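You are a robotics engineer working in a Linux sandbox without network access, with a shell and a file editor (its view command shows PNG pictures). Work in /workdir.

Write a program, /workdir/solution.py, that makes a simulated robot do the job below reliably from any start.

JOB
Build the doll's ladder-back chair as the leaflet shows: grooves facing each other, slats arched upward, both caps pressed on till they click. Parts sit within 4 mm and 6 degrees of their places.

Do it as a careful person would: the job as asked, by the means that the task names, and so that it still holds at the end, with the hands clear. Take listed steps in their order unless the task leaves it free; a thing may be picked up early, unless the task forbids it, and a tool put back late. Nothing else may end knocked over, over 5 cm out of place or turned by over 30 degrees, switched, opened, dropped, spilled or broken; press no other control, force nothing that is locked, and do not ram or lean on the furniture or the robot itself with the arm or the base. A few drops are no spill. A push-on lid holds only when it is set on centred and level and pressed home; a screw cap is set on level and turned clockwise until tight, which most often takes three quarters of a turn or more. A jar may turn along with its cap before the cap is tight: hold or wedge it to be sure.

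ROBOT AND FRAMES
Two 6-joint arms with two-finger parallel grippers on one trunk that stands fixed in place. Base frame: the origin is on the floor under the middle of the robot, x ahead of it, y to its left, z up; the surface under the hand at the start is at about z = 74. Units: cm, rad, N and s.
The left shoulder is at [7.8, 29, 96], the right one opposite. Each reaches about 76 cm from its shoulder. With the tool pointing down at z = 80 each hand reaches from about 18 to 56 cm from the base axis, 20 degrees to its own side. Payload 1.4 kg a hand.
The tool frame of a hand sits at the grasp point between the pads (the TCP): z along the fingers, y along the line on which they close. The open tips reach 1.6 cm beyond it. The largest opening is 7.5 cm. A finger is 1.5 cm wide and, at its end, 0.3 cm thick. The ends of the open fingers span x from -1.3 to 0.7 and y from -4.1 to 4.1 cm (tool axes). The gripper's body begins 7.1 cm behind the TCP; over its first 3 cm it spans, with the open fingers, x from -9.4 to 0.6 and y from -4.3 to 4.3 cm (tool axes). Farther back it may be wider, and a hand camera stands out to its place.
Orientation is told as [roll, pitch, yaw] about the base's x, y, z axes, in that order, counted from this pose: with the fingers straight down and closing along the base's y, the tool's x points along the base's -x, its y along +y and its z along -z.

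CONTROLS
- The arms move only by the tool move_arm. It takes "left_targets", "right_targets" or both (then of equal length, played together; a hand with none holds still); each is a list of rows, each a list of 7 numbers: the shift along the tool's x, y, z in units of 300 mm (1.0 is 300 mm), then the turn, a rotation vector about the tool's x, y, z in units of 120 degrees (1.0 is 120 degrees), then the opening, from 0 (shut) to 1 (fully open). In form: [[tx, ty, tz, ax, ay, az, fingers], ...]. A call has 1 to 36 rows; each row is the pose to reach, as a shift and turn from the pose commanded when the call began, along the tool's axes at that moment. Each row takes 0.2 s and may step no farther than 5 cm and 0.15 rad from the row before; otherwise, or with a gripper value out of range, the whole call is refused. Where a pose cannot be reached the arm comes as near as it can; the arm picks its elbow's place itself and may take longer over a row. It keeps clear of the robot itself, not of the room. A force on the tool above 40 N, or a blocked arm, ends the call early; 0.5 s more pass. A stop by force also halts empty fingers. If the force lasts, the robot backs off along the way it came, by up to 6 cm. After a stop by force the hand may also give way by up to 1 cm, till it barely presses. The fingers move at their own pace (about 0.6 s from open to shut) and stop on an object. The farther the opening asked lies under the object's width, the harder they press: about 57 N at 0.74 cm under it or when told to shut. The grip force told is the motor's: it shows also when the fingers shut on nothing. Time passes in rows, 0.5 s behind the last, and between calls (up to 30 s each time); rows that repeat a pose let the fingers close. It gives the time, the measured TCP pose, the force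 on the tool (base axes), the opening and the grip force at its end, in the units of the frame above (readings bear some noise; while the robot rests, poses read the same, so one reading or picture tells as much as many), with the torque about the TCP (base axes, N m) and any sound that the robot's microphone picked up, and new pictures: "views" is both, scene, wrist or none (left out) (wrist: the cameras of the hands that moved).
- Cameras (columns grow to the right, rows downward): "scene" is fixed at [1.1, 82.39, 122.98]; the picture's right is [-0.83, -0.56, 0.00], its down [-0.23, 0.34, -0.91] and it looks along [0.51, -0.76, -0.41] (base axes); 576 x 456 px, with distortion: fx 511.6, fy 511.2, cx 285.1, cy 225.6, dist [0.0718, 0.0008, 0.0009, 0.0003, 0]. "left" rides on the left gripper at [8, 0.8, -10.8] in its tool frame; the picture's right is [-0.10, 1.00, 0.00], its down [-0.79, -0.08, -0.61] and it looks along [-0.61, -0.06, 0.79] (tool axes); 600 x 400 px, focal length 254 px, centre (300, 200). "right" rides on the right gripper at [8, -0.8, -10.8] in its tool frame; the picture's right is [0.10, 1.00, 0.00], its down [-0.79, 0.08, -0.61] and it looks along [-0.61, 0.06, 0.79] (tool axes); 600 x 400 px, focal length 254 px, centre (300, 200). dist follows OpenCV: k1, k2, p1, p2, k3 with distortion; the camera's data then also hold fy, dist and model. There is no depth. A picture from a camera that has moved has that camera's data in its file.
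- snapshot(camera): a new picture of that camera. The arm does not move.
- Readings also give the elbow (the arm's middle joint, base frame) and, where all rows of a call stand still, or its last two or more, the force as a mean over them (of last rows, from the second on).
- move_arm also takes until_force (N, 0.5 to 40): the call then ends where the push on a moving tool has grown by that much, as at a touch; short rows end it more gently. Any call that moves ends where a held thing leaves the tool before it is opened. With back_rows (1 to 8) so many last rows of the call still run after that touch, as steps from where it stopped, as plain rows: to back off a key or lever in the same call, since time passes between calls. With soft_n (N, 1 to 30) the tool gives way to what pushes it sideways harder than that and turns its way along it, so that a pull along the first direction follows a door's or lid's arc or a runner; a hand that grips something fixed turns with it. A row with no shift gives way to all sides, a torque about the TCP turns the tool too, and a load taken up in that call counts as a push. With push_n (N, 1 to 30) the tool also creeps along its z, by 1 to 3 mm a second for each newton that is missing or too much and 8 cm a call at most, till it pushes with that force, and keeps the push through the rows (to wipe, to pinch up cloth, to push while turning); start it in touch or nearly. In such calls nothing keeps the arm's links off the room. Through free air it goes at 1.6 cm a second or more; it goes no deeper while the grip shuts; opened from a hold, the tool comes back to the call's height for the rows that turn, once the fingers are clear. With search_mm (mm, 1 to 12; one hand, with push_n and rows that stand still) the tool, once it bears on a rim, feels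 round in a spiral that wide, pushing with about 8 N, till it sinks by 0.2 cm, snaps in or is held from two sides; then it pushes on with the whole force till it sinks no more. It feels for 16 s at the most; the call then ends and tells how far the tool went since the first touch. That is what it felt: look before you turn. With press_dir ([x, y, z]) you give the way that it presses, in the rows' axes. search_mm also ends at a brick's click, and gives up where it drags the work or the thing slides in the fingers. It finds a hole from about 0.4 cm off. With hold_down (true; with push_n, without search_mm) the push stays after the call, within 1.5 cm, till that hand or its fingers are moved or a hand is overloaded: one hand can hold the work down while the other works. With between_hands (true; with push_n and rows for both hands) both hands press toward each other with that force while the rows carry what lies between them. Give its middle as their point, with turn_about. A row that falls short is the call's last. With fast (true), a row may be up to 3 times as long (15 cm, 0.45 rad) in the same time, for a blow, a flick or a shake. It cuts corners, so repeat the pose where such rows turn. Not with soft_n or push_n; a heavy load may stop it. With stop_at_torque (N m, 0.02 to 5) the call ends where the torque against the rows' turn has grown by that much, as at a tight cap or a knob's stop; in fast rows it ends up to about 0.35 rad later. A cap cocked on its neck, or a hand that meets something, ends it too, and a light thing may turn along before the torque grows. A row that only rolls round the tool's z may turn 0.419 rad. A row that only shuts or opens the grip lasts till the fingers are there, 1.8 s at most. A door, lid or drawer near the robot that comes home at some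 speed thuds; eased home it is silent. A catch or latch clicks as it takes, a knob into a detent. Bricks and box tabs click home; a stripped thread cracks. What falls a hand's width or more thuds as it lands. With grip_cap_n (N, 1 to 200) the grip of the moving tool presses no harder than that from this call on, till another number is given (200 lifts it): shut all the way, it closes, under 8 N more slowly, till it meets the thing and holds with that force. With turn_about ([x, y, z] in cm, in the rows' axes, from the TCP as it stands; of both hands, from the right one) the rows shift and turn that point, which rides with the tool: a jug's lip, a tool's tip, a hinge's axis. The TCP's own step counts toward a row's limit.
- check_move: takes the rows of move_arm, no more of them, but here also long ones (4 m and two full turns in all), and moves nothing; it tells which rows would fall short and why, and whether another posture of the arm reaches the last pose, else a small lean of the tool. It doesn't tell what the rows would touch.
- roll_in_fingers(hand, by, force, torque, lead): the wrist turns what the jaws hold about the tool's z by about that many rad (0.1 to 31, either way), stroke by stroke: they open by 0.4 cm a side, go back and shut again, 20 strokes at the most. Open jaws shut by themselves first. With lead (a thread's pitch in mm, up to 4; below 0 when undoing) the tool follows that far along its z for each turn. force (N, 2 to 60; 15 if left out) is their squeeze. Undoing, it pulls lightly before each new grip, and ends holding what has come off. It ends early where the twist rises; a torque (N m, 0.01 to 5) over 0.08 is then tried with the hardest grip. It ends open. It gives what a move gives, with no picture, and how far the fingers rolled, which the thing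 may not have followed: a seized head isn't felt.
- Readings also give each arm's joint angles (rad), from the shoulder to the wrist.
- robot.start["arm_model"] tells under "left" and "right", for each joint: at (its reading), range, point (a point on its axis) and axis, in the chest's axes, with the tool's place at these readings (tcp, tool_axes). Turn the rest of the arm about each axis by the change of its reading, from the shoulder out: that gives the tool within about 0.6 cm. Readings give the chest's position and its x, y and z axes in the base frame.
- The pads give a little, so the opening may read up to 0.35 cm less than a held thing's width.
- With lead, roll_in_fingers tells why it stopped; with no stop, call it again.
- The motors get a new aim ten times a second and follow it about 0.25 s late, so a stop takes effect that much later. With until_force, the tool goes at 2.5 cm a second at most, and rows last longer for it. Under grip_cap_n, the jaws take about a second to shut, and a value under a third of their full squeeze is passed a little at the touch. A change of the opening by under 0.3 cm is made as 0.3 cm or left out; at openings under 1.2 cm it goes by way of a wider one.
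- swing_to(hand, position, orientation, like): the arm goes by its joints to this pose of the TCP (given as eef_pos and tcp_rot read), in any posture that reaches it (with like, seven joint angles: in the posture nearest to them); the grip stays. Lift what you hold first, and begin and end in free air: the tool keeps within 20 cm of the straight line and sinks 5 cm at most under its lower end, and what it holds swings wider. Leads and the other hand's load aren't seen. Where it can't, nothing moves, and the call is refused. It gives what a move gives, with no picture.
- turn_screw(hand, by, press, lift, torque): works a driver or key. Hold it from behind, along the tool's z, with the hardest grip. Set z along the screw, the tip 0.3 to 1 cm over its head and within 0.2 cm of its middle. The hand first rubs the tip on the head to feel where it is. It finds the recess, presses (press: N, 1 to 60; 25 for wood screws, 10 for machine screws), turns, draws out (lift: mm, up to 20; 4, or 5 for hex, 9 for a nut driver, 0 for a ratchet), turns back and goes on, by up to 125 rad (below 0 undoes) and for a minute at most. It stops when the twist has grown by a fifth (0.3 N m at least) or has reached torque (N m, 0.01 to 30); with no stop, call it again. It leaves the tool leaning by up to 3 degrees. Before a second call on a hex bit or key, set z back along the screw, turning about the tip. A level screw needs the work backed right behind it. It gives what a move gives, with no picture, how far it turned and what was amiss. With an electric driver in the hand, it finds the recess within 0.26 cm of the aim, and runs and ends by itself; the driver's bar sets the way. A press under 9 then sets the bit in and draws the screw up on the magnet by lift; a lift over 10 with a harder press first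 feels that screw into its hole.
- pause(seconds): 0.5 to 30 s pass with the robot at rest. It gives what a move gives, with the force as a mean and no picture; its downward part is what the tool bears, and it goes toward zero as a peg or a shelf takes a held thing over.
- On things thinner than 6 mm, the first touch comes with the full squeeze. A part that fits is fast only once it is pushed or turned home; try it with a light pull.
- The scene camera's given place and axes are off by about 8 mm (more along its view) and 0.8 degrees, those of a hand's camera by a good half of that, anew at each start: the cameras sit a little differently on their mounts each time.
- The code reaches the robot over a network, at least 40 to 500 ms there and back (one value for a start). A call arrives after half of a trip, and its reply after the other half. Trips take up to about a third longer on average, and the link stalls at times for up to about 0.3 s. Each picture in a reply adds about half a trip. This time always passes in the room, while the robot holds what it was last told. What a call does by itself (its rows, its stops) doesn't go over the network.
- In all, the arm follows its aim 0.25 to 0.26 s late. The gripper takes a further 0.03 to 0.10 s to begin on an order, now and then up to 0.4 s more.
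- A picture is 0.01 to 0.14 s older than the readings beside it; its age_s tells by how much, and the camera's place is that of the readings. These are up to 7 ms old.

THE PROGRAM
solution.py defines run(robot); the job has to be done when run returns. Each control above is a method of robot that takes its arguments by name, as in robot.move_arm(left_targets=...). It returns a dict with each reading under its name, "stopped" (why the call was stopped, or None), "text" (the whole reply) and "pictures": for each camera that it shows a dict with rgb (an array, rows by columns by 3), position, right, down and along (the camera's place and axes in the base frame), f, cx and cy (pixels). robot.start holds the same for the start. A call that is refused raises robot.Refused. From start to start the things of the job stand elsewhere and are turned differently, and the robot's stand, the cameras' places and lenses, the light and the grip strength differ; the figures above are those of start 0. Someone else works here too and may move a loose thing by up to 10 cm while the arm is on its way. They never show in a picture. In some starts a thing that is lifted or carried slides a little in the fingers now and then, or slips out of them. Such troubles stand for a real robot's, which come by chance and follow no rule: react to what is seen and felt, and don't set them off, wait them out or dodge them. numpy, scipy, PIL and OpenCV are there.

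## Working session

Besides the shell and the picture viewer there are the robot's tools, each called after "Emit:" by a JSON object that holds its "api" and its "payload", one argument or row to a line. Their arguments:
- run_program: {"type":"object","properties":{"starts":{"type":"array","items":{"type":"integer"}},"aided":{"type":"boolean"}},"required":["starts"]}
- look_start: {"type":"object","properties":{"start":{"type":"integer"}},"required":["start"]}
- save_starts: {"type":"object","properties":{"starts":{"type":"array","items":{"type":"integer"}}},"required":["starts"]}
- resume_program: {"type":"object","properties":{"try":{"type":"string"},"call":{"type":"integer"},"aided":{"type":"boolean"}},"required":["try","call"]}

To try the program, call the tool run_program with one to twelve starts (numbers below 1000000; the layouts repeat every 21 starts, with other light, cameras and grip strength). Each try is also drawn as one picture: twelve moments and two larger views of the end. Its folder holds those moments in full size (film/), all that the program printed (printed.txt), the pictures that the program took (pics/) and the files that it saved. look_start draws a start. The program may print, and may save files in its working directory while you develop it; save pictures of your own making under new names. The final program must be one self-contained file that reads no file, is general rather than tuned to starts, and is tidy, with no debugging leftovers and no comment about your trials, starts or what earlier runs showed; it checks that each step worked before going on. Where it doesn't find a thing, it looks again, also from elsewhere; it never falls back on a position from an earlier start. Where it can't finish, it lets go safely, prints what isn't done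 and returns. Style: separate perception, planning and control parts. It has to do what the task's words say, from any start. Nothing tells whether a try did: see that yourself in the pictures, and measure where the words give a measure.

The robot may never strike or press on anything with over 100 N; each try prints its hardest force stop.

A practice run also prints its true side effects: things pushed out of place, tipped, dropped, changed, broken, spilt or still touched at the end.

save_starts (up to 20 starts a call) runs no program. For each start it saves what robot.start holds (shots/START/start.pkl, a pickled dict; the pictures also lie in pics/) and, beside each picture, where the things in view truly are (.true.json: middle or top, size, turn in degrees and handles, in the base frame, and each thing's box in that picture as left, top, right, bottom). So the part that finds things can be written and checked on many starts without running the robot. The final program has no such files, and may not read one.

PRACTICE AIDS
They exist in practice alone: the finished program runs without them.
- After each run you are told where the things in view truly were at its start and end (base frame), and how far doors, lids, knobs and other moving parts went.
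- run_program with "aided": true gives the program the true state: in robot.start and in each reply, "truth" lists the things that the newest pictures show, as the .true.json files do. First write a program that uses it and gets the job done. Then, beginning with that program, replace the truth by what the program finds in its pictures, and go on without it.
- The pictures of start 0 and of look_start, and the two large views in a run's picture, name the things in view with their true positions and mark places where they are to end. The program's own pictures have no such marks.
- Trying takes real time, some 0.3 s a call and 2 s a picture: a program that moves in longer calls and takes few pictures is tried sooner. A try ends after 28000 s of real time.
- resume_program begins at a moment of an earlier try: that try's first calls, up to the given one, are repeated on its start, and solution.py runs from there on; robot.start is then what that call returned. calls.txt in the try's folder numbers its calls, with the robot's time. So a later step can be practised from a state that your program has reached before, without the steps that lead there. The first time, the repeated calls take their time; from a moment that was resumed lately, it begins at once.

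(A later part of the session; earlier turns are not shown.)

View /workdir/tmp/m_scene_a.png

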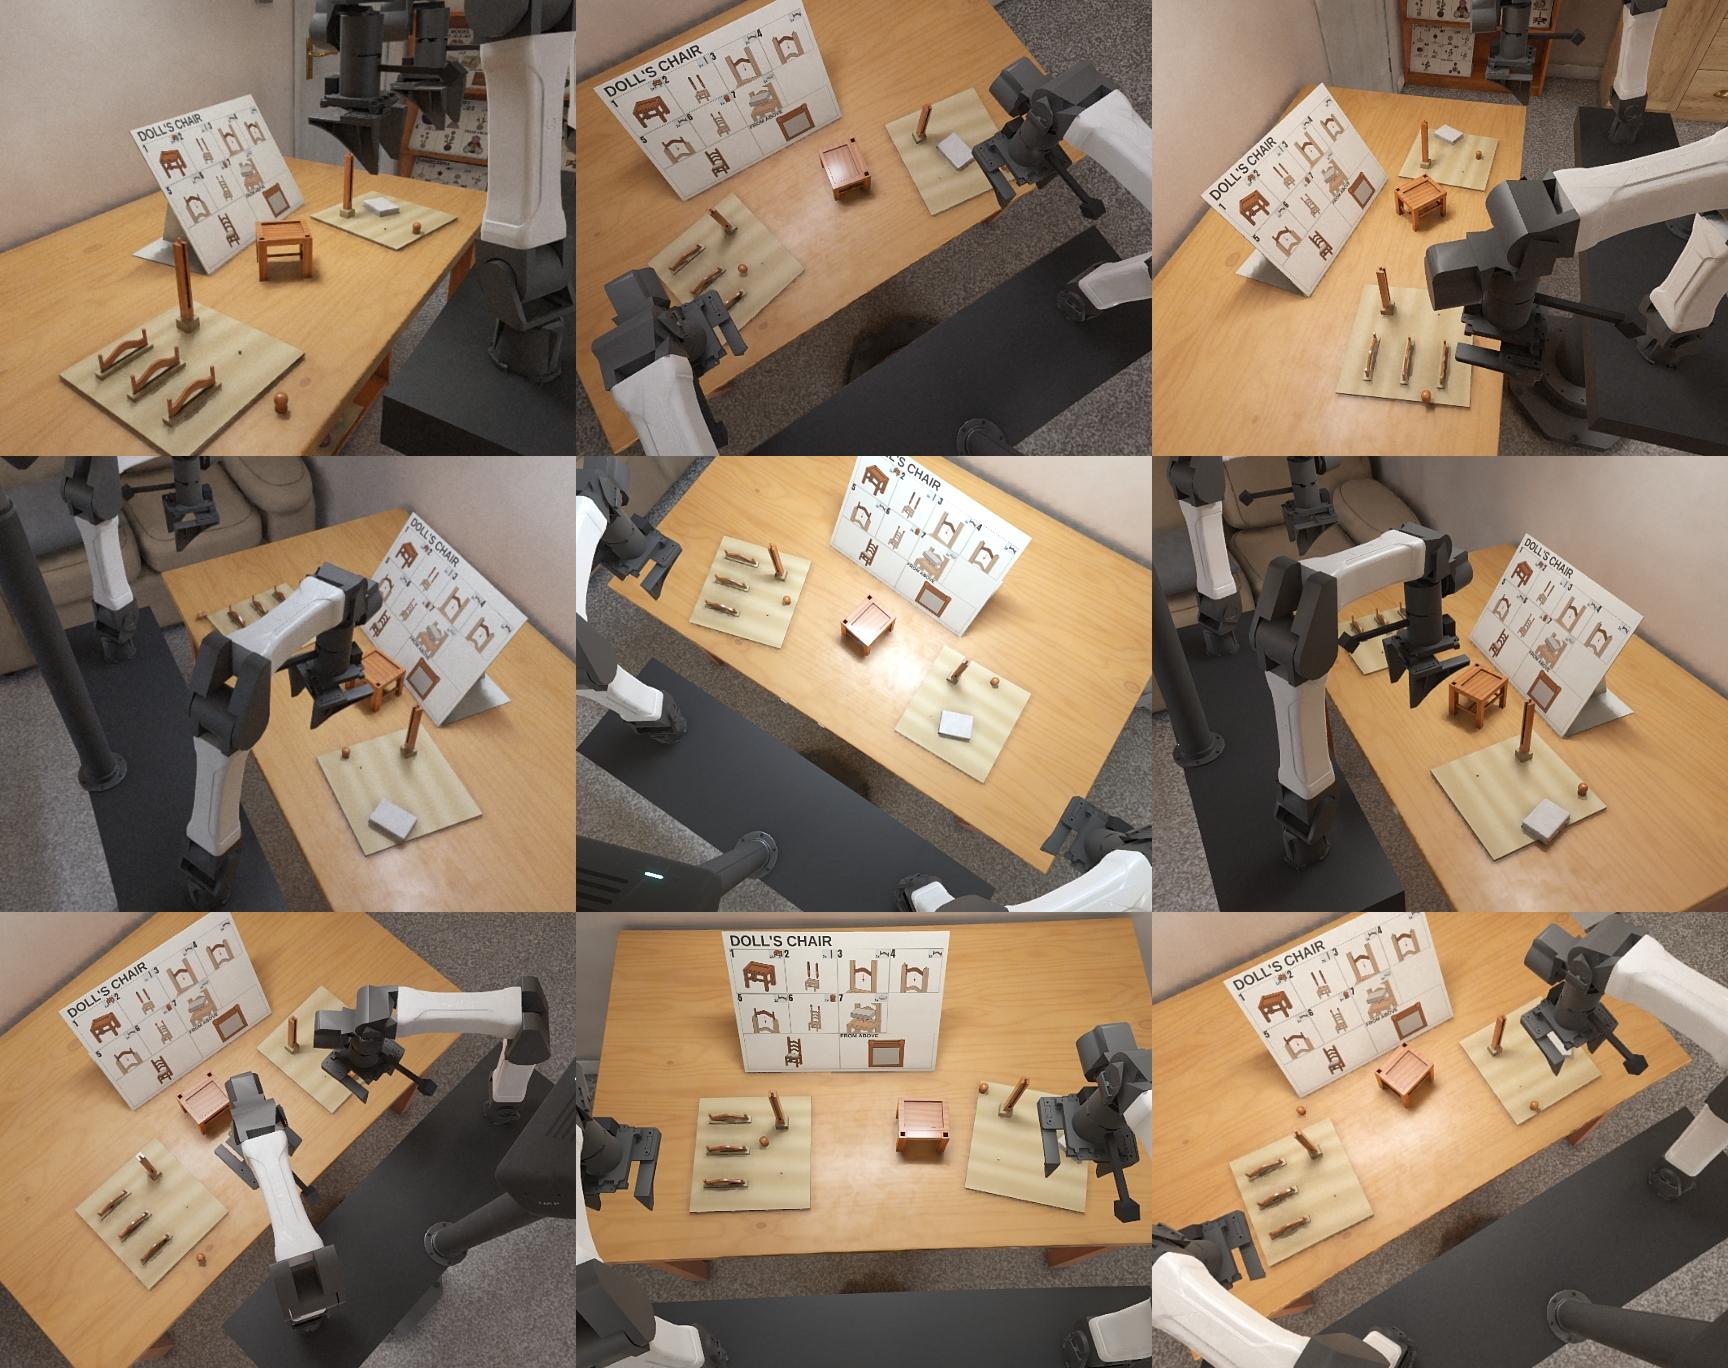

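View /workdir/tmp/m_left_a.png

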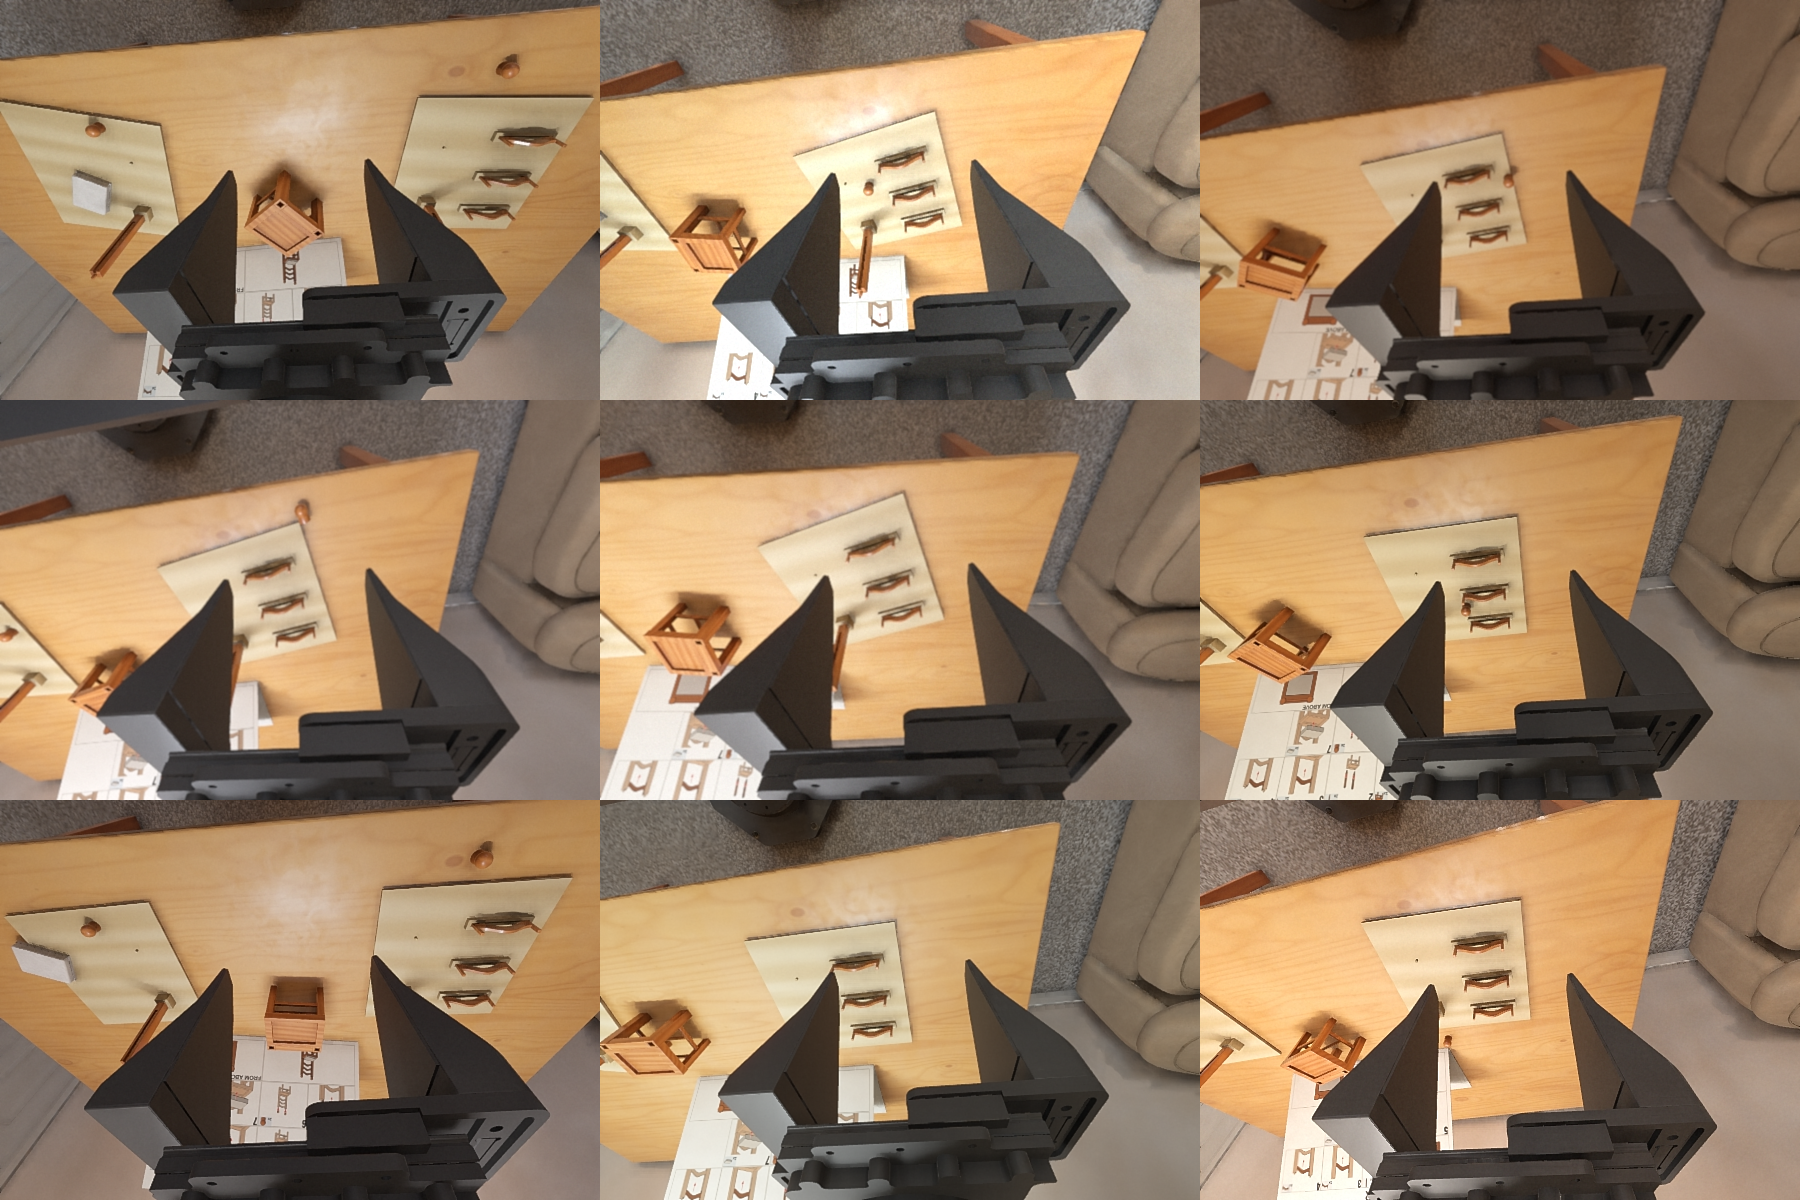

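View /workdir/tmp/z.png

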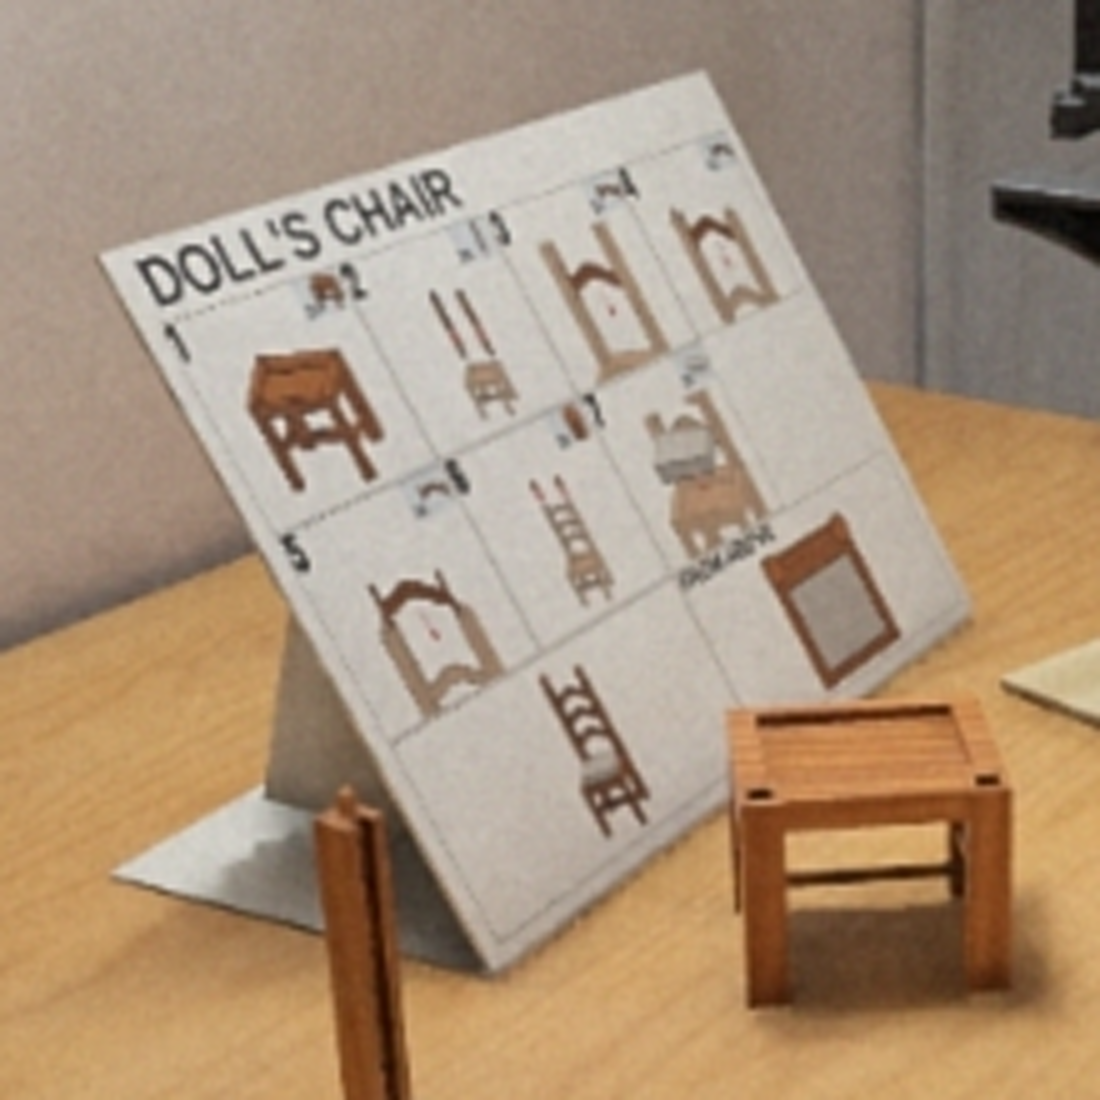

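```bash
cd /workdir && python3 -c "
import pickle,numpy as np
for s in range(21):
    d=pickle.load(open(f'shots/{s}/start.pkl','rb'))
    P=d['pictures']
    print(s,d['left_eef_pos'],d['right_eef_pos'],d['chest position'],d['arm_model']['left']['point'][0],[ (P[c]['f'],P[c]['cx'],P[c]['cy'],'dist' in P[c]) for c in ('left','right','scene')])
"
mkdir -p dev && cat > dev/base.py <<'EOF'
import time, pickle
import numpy as np, cv2
from scipy.spatial.transform import Rotation as Rot

DOWN = np.diag([-1.0, 1.0, -1.0])
def pose(R=np.eye(3), p=(0, 0, 0)):
    T = np.eye(4); T[:3, :3] = R; T[:3, 3] = p; return T
def inv(T):
    return pose(T[:3, :3].T, -T[:3, :3].T @ T[:3, 3])
def rot(v): return Rot.from_rotvec(v).as_matrix()
def rotvec(R): return Rot.from_matrix(R).as_rotvec()
def Rx(d): return rot([np.radians(d), 0, 0])
def Ry(d): return rot([0, np.radians(d), 0])
def Rz(d): return rot([0, 0, np.radians(d)])
def unit(v):
    v = np.asarray(v, float); return v / np.linalg.norm(v)
def tcp_of(r, h):
    return pose(Rot.from_euler('xyz', r[h + '_tcp_rot']).as_matrix() @ DOWN, r[h + '_eef_pos'])
def cam_of(p):
    R = np.array([p['right'], p['down'], p['along']], float).T
    return pose(Rot.from_matrix(R).as_matrix(), p['position'])

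class Chain:
    J = [0, 1, 3, 4, 5, 6]
    def __init__(self, start, h):
        m = start['arm_model'][h]
        C = pose(np.array(start['chest axes']).T, start['chest position'])
        self.q0 = np.array(m['at'])[self.J]
        self.lim = np.array(m['range'])[self.J]
        self.pt = np.array(m['point'])[self.J] @ C[:3, :3].T + C[:3, 3]
        self.ax = np.array([unit(a) for a in np.array(m['axis'])[self.J]]) @ C[:3, :3].T
        self.T0 = C @ pose(Rot.from_matrix(np.array(m['tool_axes']).T).as_matrix(), m['tcp'])
    def fk(self, q, full=False):
        T = np.eye(4); P = []; A = []
        for p, a, d in zip(self.pt, self.ax, q - self.q0):
            P.append(T[:3, :3] @ p + T[:3, 3]); A.append(T[:3, :3] @ a)
            R = cv2.Rodrigues(a * d)[0]
            T = T @ pose(R, p - R @ p)
        T = T @ self.T0
        return (T, np.array(P), np.array(A)) if full else T
    def jac(self, q):
        T, P, A = self.fk(q, True)
        return T, np.vstack([np.cross(A, T[:3, 3] - P).T, A.T])
    def ik(self, G, q=None):
        q = self.q0.copy() if q is None else q.copy()
        W = np.array([1, 1, 1, 20, 20, 20.])
        for _ in range(60):
            T, J = self.jac(q)
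            e = np.r_[G[:3, 3] - T[:3, 3], cv2.Rodrigues(G[:3, :3] @ T[:3, :3].T)[0].ravel()] * W
            if np.linalg.norm(e) < 0.01: break
            J = J * W[:, None]
            d = np.linalg.solve(J.T @ J + 0.5 * np.eye(6), J.T @ e)
            q = np.clip(q + d * min(1, 0.4 / np.abs(d).max()), self.lim[:, 0], self.lim[:, 1])
        return q, np.linalg.norm(e)

class Rig:
    def __init__(self, robot):
        self.robot = robot; self.r = robot.start
        self.chain = {h: Chain(robot.start, h) for h in ('left', 'right')}
        self.cmd = {h: tcp_of(self.r, h) for h in ('left', 'right')}
        self.open = {'left': 1.0, 'right': 1.0}
        self.mount = {h: inv(tcp_of(self.r, h)) @ cam_of(self.r['pictures'][h]) for h in ('left', 'right')}
        self.log = []; self.note('start', robot.start)
    def note(self, tag, r):
        self.log.append(dict(tag=tag, r=r, cmd={h: c.copy() for h, c in self.cmd.items()}, wall=time.time()))
    def save(self):
        pickle.dump(self.log, open('log.pkl', 'wb'))
    def tcp(self, h): return tcp_of(self.r, h)
    def look_pose(self, h, eye, at, down):
        z = unit(np.subtract(at, eye)); x = unit(np.cross(down, z)); y = np.cross(z, x)
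        return pose(np.array([x, y, z]).T, eye) @ inv(self.mount[h])
    def move(self, tag='', left=None, right=None, opening=None, step=3.0, hold=0, **kw):
        goals = {h: g for h, g in (('left', left), ('right', right)) if g is not None}
        D = {h: inv(self.cmd[h]) @ g for h, g in goals.items()}
        n = max(max(int(np.ceil(np.linalg.norm(d[:3, 3]) / step)), int(np.ceil(np.linalg.norm(rotvec(d[:3, :3])) / 0.12)), 1) for d in D.values())
        n = min(n, 36 - hold)
        for h, d in D.items():
            if opening is not None: self.open[h] = opening
            v = np.r_[d[:3, 3] / 30, rotvec(d[:3, :3]) / np.radians(120)]
            kw[h + '_targets'] = [[float(x) for x in v * min(1, (i + 1) / n)] + [self.open[h]] for i in range(n + hold)]
        self.r = self.robot.move_arm(**kw)
        for h, g in goals.items(): self.cmd[h] = g.copy() if not self.r['stopped'] else self.tcp(h)
        self.note(tag, self.r)
        for h, g in goals.items():
            T = self.tcp(h)
            print(tag, h, 't', self.r['time_s'], 'err', np.round(T[:3, 3] - g[:3, 3], 2), np.round(np.degrees(rotvec(T[:3, :3] @ g[:3, :3].T)), 1), 'F', self.r[h + '_contact_force'], 'w', self.r[h + '_width'], self.r['stopped'])
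        return self.r
    def snap(self, cam, tag=''):
        r = self.robot.snapshot(camera=cam); self.note(tag, r); return r
EOF
cat > dev/t1.py <<'EOF'
from base import *
class R: pass
r=R(); r.start=pickle.load(open('../shots/7/start.pkl','rb'))
g=Rig(r)
np.set_printoptions(precision=2,suppress=True)
print(g.mount['left'])
c=g.chain['left']
print(c.fk(np.zeros(6)+[0,0,1.57,1.57,1.57,0],True))
for pitch in (0,15,30,45,60,90):
  print('pitch',pitch)
  for z in (76,83,90,95,100,105):
    s=''
    for x in (25,30,35,40,45,50,55,60):
        G=pose(Rz(np.degrees(np.arctan2(-30,x-6)))@Ry(-pitch)@DOWN,(x,0,z))
        q,e=c.ik(G); s+=' %s'%('ok ' if e<0.05 else '-- ')+'(%.2f)'%q[3]
    print(z,s)
EOF
cd dev && python3 t1.py
```

```text
0 [30.03, 14.27, 101.18] [29.91, -14.72, 101.16] [-0.0, 0.0, 95.98] [6.0, 30.0, -4.09] [(253.7, 300.0, 200.0, False), (253.7, 300.0, 200.0, False), (511.6, 285.1, 225.6, True)]
1 [30.54, 29.77, 101.16] [27.75, -27.99, 101.11] [0.01, -0.0, 95.99] [6.0, 30.0, -4.09] [(253.7, 300.0, 200.0, False), (253.7, 300.0, 200.0, False), (476.4, 285.1, 225.6, True)]
2 [28.91, 42.07, 100.88] [32.32, -22.64, 101.19] [0.02, 0.02, 96.0] [6.0, 30.0, -4.09] [(253.7, 300.0, 200.0, False), (253.7, 300.0, 200.0, False), (414.5, 285.1, 225.6, True)]
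3 [26.05, 46.16, 100.77] [30.71, -13.11, 101.17] [0.01, -0.0, 96.0] [6.0, 30.0, -4.09] [(253.7, 300.0, 200.0, False), (253.7, 300.0, 200.0, False), (607.2, 285.1, 225.6, True)]
4 [26.12, 46.6, 100.94] [26.33, -45.92, 101.0] [-0.01, 0.0, 96.0] [6.0, 30.0, -4.09] [(253.7, 300.0, 200.0, False), (253.7, 300.0, 200.0, False), (473.7, 285.1, 225.6, True)]
5 [28.89, 42.36, 100.98] [28.31, -17.88, 101.13] [-0.0, -0.01, 96.01] [6.0, 30.0, -4.09] [(253.7, 300.0, 200.0, False), (253.7, 300.0, 200.0, False), (607.2, 285.1, 225.6, True)]
6 [28.71, 16.99, 101.21] [25.75, -9.33, 101.18] [0.0, -0.0, 95.99] [6.0, 30.0, -4.09] [(253.7, 300.0, 200.0, False), (253.7, 300.0, 200.0, False), (607.2, 285.1, 225.6, True)]
7 [29.33, 40.82, 100.83] [32.03, -27.85, 101.14] [0.01, -0.0, 96.01] [6.0, 30.0, -4.09] [(253.7, 300.0, 200.0, False), (253.7, 300.0, 200.0, False), (528.5, 285.1, 225.6, True)]
8 [28.19, 43.55, 100.97] [32.35, -22.47, 101.11] [0.02, 0.0, 96.0] [6.0, 30.0, -4.09] [(253.7, 300.0, 200.0, False), (253.7, 300.0, 200.0, False), (473.3, 285.1, 225.6, True)]
9 [29.61, 40.6, 100.83] [29.76, -25.77, 101.09] [0.0, 0.0, 96.01] [6.0, 30.0, -4.09] [(253.7, 300.0, 200.0, False), (253.7, 300.0, 200.0, False), (607.2, 285.1, 225.6, True)]
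10 [29.34, 40.95, 100.83] [32.37, -22.48, 101.16] [0.0, -0.01, 96.0] [6.0, 30.0, -4.09] [(253.7, 300.0, 200.0, False), (253.7, 300.0, 200.0, False), (607.2, 285.1, 225.6, True)]
11 [29.57, 41.27, 101.0] [28.46, -17.22, 101.13] [-0.0, 0.01, 96.0] [6.0, 30.0, -4.09] [(253.7, 300.0, 200.0, False), (253.7, 300.0, 200.0, False), (607.2, 285.1, 225.6, True)]
12 [28.15, 43.77, 100.86] [28.87, -16.56, 101.17] [0.01, 0.0, 95.97] [6.0, 30.0, -4.09] [(253.7, 300.0, 200.0, False), (253.7, 300.0, 200.0, False), (607.2, 285.1, 225.6, True)]
13 [27.52, 44.47, 100.84] [28.96, -16.24, 101.07] [0.0, 0.01, 96.02] [6.0, 30.0, -4.09] [(253.7, 300.0, 200.0, False), (253.7, 300.0, 200.0, False), (607.2, 285.1, 225.6, True)]
14 [28.63, 42.74, 100.86] [32.48, -22.26, 101.13] [-0.01, -0.01, 96.0] [6.0, 30.0, -4.09] [(253.7, 300.0, 200.0, False), (253.7, 300.0, 200.0, False), (457.2, 285.1, 225.6, True)]
15 [30.39, 13.51, 101.15] [29.91, -14.58, 101.11] [-0.01, 0.02, 95.98] [6.0, 30.0, -4.09] [(253.7, 300.0, 200.0, False), (253.7, 300.0, 200.0, False), (503.8, 285.1, 225.6, True)]
16 [28.92, 16.43, 101.16] [27.14, -45.01, 100.95] [0.01, -0.01, 95.99] [6.0, 30.0, -4.09] [(253.7, 300.0, 200.0, False), (253.7, 300.0, 200.0, False), (493.7, 285.1, 225.6, True)]
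17 [26.93, 45.13, 100.96] [28.6, -16.94, 101.12] [0.01, -0.01, 96.0] [6.0, 30.0, -4.09] [(253.7, 300.0, 200.0, False), (253.7, 300.0, 200.0, False), (501.3, 285.1, 225.6, True)]
18 [30.03, 14.31, 101.22] [30.38, -13.47, 101.16] [0.02, 0.01, 95.99] [6.0, 30.0, -4.09] [(253.7, 300.0, 200.0, False), (253.7, 300.0, 200.0, False), (411.0, 285.1, 225.6, True)]
19 [26.34, 7.46, 101.16] [31.4, -23.78, 101.13] [0.0, -0.0, 96.0] [6.0, 30.0, -4.09] [(253.7, 300.0, 200.0, False), (253.7, 300.0, 200.0, False), (607.2, 285.1, 225.6, True)]
20 [25.27, 47.18, 103.06] [30.18, -14.12, 101.15] [0.02, -0.01, 95.98] [6.0, 30.0, -4.09] [(253.7, 300.0, 200.0, False), (253.7, 300.0, 200.0, False), (498.2, 285.1, 225.6, True)]
[[ -0.1   -0.79  -0.61   7.98]
 [  1.    -0.08  -0.06   0.84]
 [  0.    -0.61   0.79 -10.75]
 [  0.     0.     0.     1.  ]]
(array([[ -1.  ,  -0.  ,   0.  ,  28.15],
       [ -0.  ,   1.  ,  -0.  ,  29.99],
       [ -0.  ,  -0.  ,  -1.  , 104.39],
       [  0.  ,   0.  ,   0.  ,   1.  ]]), array([[  6.01,  30.  ,  91.92],
       [  8.01,  30.  ,  96.01],
       [  8.  ,  30.  , 122.41],
       [ 32.5 ,  30.  , 128.43],
       [ 36.46,  30.  , 121.04],
       [ 32.52,  30.  , 117.5 ]]), array([[ 0.,  0., -1.],
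       [-0.,  1.,  0.],
       [-0.,  1.,  0.],
       [-0.,  1., -0.],
       [ 1.,  0.,  0.],
       [-0.,  0.,  1.]]))
pitch 0
76  ok (0.68) ok (0.76) ok (0.87) ok (1.02) -- (1.41) -- (1.41) -- (1.46) -- (1.43)
83  ok (0.89) ok (0.97) ok (1.07) ok (1.23) -- (1.54) -- (1.54) -- (1.54) -- (1.23)
90  ok (1.14) ok (1.21) ok (1.31) ok (1.53) -- (1.54) -- (1.54) -- (1.33) -- (1.34)
95  ok (1.33) ok (1.40) ok (1.54) -- (1.54) -- (1.54) -- (1.34) -- (1.35) -- (1.35)
100  ok (1.54) -- (1.54) -- (1.54) -- (1.54) -- (1.37) -- (1.37) -- (1.36) -- (1.35)
105  -- (1.54) -- (1.54) -- (1.54) -- (1.42) -- (1.38) -- (1.37) -- (1.36) -- (1.54)
pitch 15
76  ok (0.27) ok (0.34) ok (0.42) ok (0.52) ok (0.66) ok (0.86) -- (1.17) -- (1.21)
83  ok (0.52) ok (0.57) ok (0.64) ok (0.73) ok (0.86) ok (1.09) -- (1.37) -- (1.33)
90  ok (0.79) ok (0.82) ok (0.88) ok (0.97) ok (1.11) -- (1.53) -- (1.48) -- (1.18)
95  ok (0.98) ok (1.01) ok (1.07) ok (1.17) ok (1.37) -- (1.54) -- (1.27) -- (1.30)
100  ok (1.18) ok (1.22) ok (1.29) ok (1.42) -- (1.54) -- (1.33) -- (1.34) -- (1.34)
105  ok (1.39) ok (1.45) -- (1.54) -- (1.54) -- (1.36) -- (1.36) -- (1.35) -- (1.34)
pitch 30
76  ok (-0.17) ok (-0.11) ok (-0.04) ok (0.05) ok (0.15) ok (0.28) ok (0.45) ok (0.86)
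83  ok (0.13) ok (0.16) ok (0.21) ok (0.28) ok (0.36) ok (0.48) ok (0.64) -- (1.04)
90  ok (0.43) ok (0.44) ok (0.47) ok (0.52) ok (0.60) ok (0.71) ok (0.91) -- (1.21)
95  ok (0.63) ok (0.64) ok (0.66) ok (0.71) ok (0.79) ok (0.91) -- (1.29) -- (1.01)
100  ok (0.83) ok (0.84) ok (0.86) ok (0.91) ok (1.00) ok (1.18) -- (1.12) -- (1.16)
105  ok (1.03) ok (1.04) ok (1.07) ok (1.13) ok (1.27) -- (1.25) -- (1.27) -- (1.22)
pitch 45
76  ok (-0.69) ok (-0.62) ok (-0.54) ok (-0.45) ok (-0.35) ok (-0.24) ok (-0.10) ok (0.06)
83  ok (-0.31) ok (-0.29) ok (-0.25) ok (-0.19) ok (-0.12) ok (-0.03) ok (0.08) ok (0.23)
90  ok (0.04) ok (0.04) ok (0.05) ok (0.08) ok (0.13) ok (0.20) ok (0.30) ok (0.46)
95  ok (0.27) ok (0.25) ok (0.25) ok (0.27) ok (0.31) ok (0.38) ok (0.48) ok (0.66)
100  ok (0.48) ok (0.46) ok (0.45) ok (0.47) ok (0.50) ok (0.57) ok (0.69) -- (1.02)
105  ok (0.67) ok (0.66) ok (0.65) ok (0.67) ok (0.71) ok (0.79) ok (0.96) -- (0.99)
pitch 60
76  ok (-1.33) ok (-1.22) ok (-1.10) ok (-0.99) ok (-0.87) ok (-0.75) ok (-0.62) ok (-0.48)
83  ok (-0.88) ok (-0.84) ok (-0.78) ok (-0.71) ok (-0.63) ok (-0.54) ok (-0.44) ok (-0.31)
90  ok (-0.41) ok (-0.43) ok (-0.43) ok (-0.41) ok (-0.36) ok (-0.30) ok (-0.22) ok (-0.11)
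95  ok (-0.14) ok (-0.17) ok (-0.19) ok (-0.19) ok (-0.16) ok (-0.12) ok (-0.05) ok (0.05)
100  ok (0.10) ok (0.06) ok (0.03) ok (0.02) ok (0.03) ok (0.07) ok (0.13) ok (0.23)
105  ok (0.30) ok (0.26) ok (0.23) ok (0.22) ok (0.23) ok (0.26) ok (0.33) ok (0.44)
pitch 90
76  -- (-1.54) -- (-1.54) -- (-1.54) -- (-1.54) -- (-1.54) -- (-1.54) -- (-1.54) ok (-1.39)
83  -- (-1.54) -- (-1.54) -- (-1.54) -- (-1.54) -- (-1.54) -- (-1.54) ok (-1.42) ok (-1.28)
90  -- (-1.54) -- (-1.54) -- (-1.54) -- (-1.54) ok (-1.46) ok (-1.35) ok (-1.24) ok (-1.11)
95  ok (-1.39) ok (-1.38) ok (-1.35) ok (-1.30) ok (-1.24) ok (-1.16) ok (-1.07) ok (-0.97)
100  ok (-0.93) ok (-1.00) ok (-1.03) ok (-1.03) ok (-1.01) ok (-0.96) ok (-0.90) ok (-0.81)
105  ok (-0.60) ok (-0.69) ok (-0.75) ok (-0.78) ok (-0.78) ok (-0.76) ok (-0.71) ok (-0.64)
```

```bash
cd /workdir && cat > dev/e1.py <<'EOF'

def aim(g, h, p, pitch, dyaw=0.0):
    s = g.chain[h].pt[0]
    yaw = np.degrees(np.arctan2(p[1] - s[1], p[0] - s[0])) + dyaw
    return pose(Rz(yaw) @ Ry(-pitch) @ DOWN, p)

def run(robot):
    g = Rig(robot)
    print([a for a in dir(robot) if not a.startswith('_')])
    def both(tag, L, R, views='wrist'):
        for h, G in (('left', L), ('right', R)):
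            if G is not None:
                q, e = g.chain[h].ik(G); print(h, np.round(q, 2), round(e, 2))
        t = time.time()
        r = g.move(tag, left=L, right=R, views=views)
        print('wall', time.time() - t)
        return r
    try:
        r = both('leaf', aim(g, 'left', (48, 14, 100), 35, 15), aim(g, 'right', (30, -25, 95), 0))
        print(r['text'])
        print({k: v for k, v in r.items() if k not in ('text', 'pictures')})
        both('leaf2', aim(g, 'left', (58, 16, 96), 35, 10), aim(g, 'right', (47, -20, 95), 25))
        both('leaf3', aim(g, 'left', (58, -2, 96), 40, 25), aim(g, 'right', (47, -22, 93), 45))
        both('frame', aim(g, 'left', (53, 9, 90), 15), aim(g, 'right', (47, -20, 84), 45))
        both('frame2', aim(g, 'left', (47, 11, 87), 40), aim(g, 'right', (35, -18.3, 81), 25))
        both('frame3', aim(g, 'left', (41, 14, 83), 45), aim(g, 'right', (31, -20, 79.5), 42))
        both('up', aim(g, 'left', (36, 30, 95), 25), aim(g, 'right', (44, -27, 83), 20))
        both('post', aim(g, 'left', (51, 34.5, 95), 20), aim(g, 'right', (38, -27, 81), 40))
        both('post2', aim(g, 'left', (48, 34, 91), 45), aim(g, 'right', (33, -15, 98), 20))
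        both('post3', aim(g, 'left', (47, 34, 83), 40), aim(g, 'right', (40, 0, 98), 25))
        both('back', aim(g, 'left', (36, 42, 88), 25), aim(g, 'right', (47, 5, 90), 30))
        both('slat', aim(g, 'left', (38, 46, 82), 30, -28), aim(g, 'right', (43, 2, 85), 45))
        both('slat2', aim(g, 'left', (36.5, 46.5, 80), 42, -28), aim(g, 'right', (35, -10, 98), 20), 'both')
        r = g.snap('left'); print(r['text'], list(r))
        r = robot.check_move(left_targets=[[0, 0, -0.2, 0, 0, 0, 1], [0, 0, 2, 0, 0, 0, 1]]); print(r)
        r = robot.pause(seconds=1); print(r)
    finally:
        g.save()
EOF
cat dev/base.py dev/e1.py > solution.py
```

```text
(no output)
```

Emit:
{"api": "run_program", "payload": {
  "starts": [0],
  "aided": true
}}

```text
start 0: the program ran to its end; ended at 30 s after 16 calls; force stops 0; side effects: none; picture: runs/003_start0/film.png
truly, at the start (base frame, cm): doll chair frame middle [51.3, 9.6, 78.2], turned 40.0 degrees; grooved post middle [52.6, 34.6, 82.6], turned 176.0 degrees; grooved post middle [52.1, -18.8, 82.6], turned 167.0 degrees; arched slat middle [40.4, 46.5, 76.6], turned -94.0 degrees; arched slat middle [47.3, 46.0, 76.6], turned -94.0 degrees; arched slat middle [54.3, 45.5, 76.6], turned -94.0 degrees; seat pad middle [46.9, -26.3, 75.7], turned 148.0 degrees; post cap middle [30.9, 40.5, 75.2], turned 72.0 degrees; post cap middle [35.0, -18.3, 76.0], turned -107.0 degrees; parts board middle [44.9, -23.3, 75.3], turned -103.0 degrees; parts board middle [47.0, 41.0, 75.3], turned -94.0 degrees
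truly, at the end (base frame, cm): doll chair frame middle [51.3, 9.6, 78.2], turned 40.0 degrees; grooved post middle [52.6, 34.6, 82.6], turned 176.0 degrees; grooved post middle [52.1, -18.8, 82.6], turned 167.0 degrees; arched slat middle [40.4, 46.5, 76.6], turned -94.0 degrees; arched slat middle [47.3, 46.0, 76.6], turned -94.0 degrees; arched slat middle [54.3, 45.5, 76.6], turned -94.0 degrees; seat pad middle [46.9, -26.3, 75.7], turned 148.0 degrees; post cap middle [30.9, 40.5, 75.2], turned 72.0 degrees; post cap middle [35.0, -18.3, 76.0], turned -107.0 degrees; parts board middle [47.0, 41.0, 75.3], turned -94.0 degrees; parts board middle [44.9, -23.3, 75.3], turned -103.0 degrees; leaflet middle [73.3, -0.2, 87.3], turned -84.0 degrees
[0.0, 1.0, 0.0], [0.0, 0.0, 1.0]]', 'time_s': 29.5, 'left_eef_pos': [35.84, 49.05, 80.24], 'left_tcp_rot': [0.004, -0.711, 0.009], 'left_contact_force': [1.1, 0.6, -0.1], 'left_mean force': [0.4, 0.21, -0.23], 'left_wrist_torque': [0.0, 0.0, 0.03], 'left_width': 7.5, 'left_grasp_force': 0.0, 'left_joint angles': [-0.703, 0.276, 0.0, 2.419, -0.138, 1.143, -0.564], 'left_elbow': [13.01, 36.0, 121.4], 'right_eef_pos': [35.22, -9.58, 97.27], 'right_tcp_rot': [0.007, -0.318, 0.607], 'right_contact_force': [-0.1, 0.0, -1.0], 'right_mean force': [-0.21, 0.23, -0.73], 'right_wrist_torque': [0.02, 0.01, -0.01], 'right_width': 7.5, 'right_grasp_force': 0.1, 'right_joint angles': [0.606, 0.194, 0.0, 1.634, 0.995, 1.564, 0.0], 'right_elbow': [11.8, -25.89, 121.91], 'chest position': [-0.0, 0.0, 95.98], 'chest axes': [[1.0, 0.0, 0.0], [0.0, 1.0, 0.0], [0.0, 0.0, 1.0]], 'truth': [{'name': 'doll chair frame', 'centre': [51.3, 9.6, 78.2], 'size': [10.0, 8.8, 8.5], 'yaw': 40.0, 'tilt': 0, 'foot_top_z': [74.0, 82.5]}, {'name': 'grooved post',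 'centre': [52.6, 34.6, 82.6], 'size': [1.5, 1.5, 15.7], 'yaw': 176.0, 'tilt': 0, 'foot_top_z': [74.8, 90.5]}, {'name': 'grooved post', 'centre': [52.1, -18.8, 82.6], 'size': [1.5, 1.5, 15.7], 'yaw': 167.0, 'tilt': 0, 'foot_top_z': [74.8, 90.5]}, {'name': 'arched slat', 'centre': [40.4, 46.5, 76.6], 'size': [7.7, 0.4, 3.6], 'yaw': -94.0, 'tilt': 0, 'foot_top_z': [74.8, 78.4]}, {'name': 'arched slat', 'centre': [47.3, 46.0, 76.6], 'size': [7.7, 0.4, 3.6], 'yaw': -94.0, 'tilt': 0, 'foot_top_z': [74.8, 78.4]}, {'name': 'arched slat', 'centre': [54.3, 45.5, 76.6], 'size': [7.7, 0.4, 3.6], 'yaw': -94.0, 'tilt': 0, 'foot_top_z': [74.8, 78.4]}, {'name': 'seat pad', 'centre': [46.9, -26.3, 75.7], 'size': [7.6, 5.6, 1.8], 'yaw': 148.0, 'tilt': 0, 'foot_top_z': [74.8, 76.6]}, {'name': 'post cap', 'centre': [30.9, 40.5, 75.2], 'size': [1.9, 1.9, 2.4], 'yaw': 72.0, 'tilt': 0, 'foot_top_z': [74.0, 76.5]}, {'name': 'post cap', 'centre': [35.0, -18.3, 76.0], 'size': [1.9, 1.9, 2.4], 'yaw': -107.0, 'tilt': 0, 'foot_top_z': [74.8, 77.2]}, {'name': 'parts board', 'centre': [47.0, 41.0, 75.3], 'size': [24.0, 25.0, 2.6], 'yaw': -94.0, 'tilt': 0, 'foot_top_z': [74.0, 76.6]}, {'name': 'parts board', 'centre': [44.9, -23.3, 75.3], 'size': [24.0, 25.0, 2.6], 'yaw': -103.0, 'tilt': 0, 'foot_top_z': [74.0, 76.6]}, {'name': 'leaflet', 'centre': [73.3, -0.2, 87.3], 'size': [42.0, 19.3, 26.5], 'yaw': -84.0, 'tilt': 0, 'foot_top_z': [74.0, 100.5]}], 'pictures': {}}
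```

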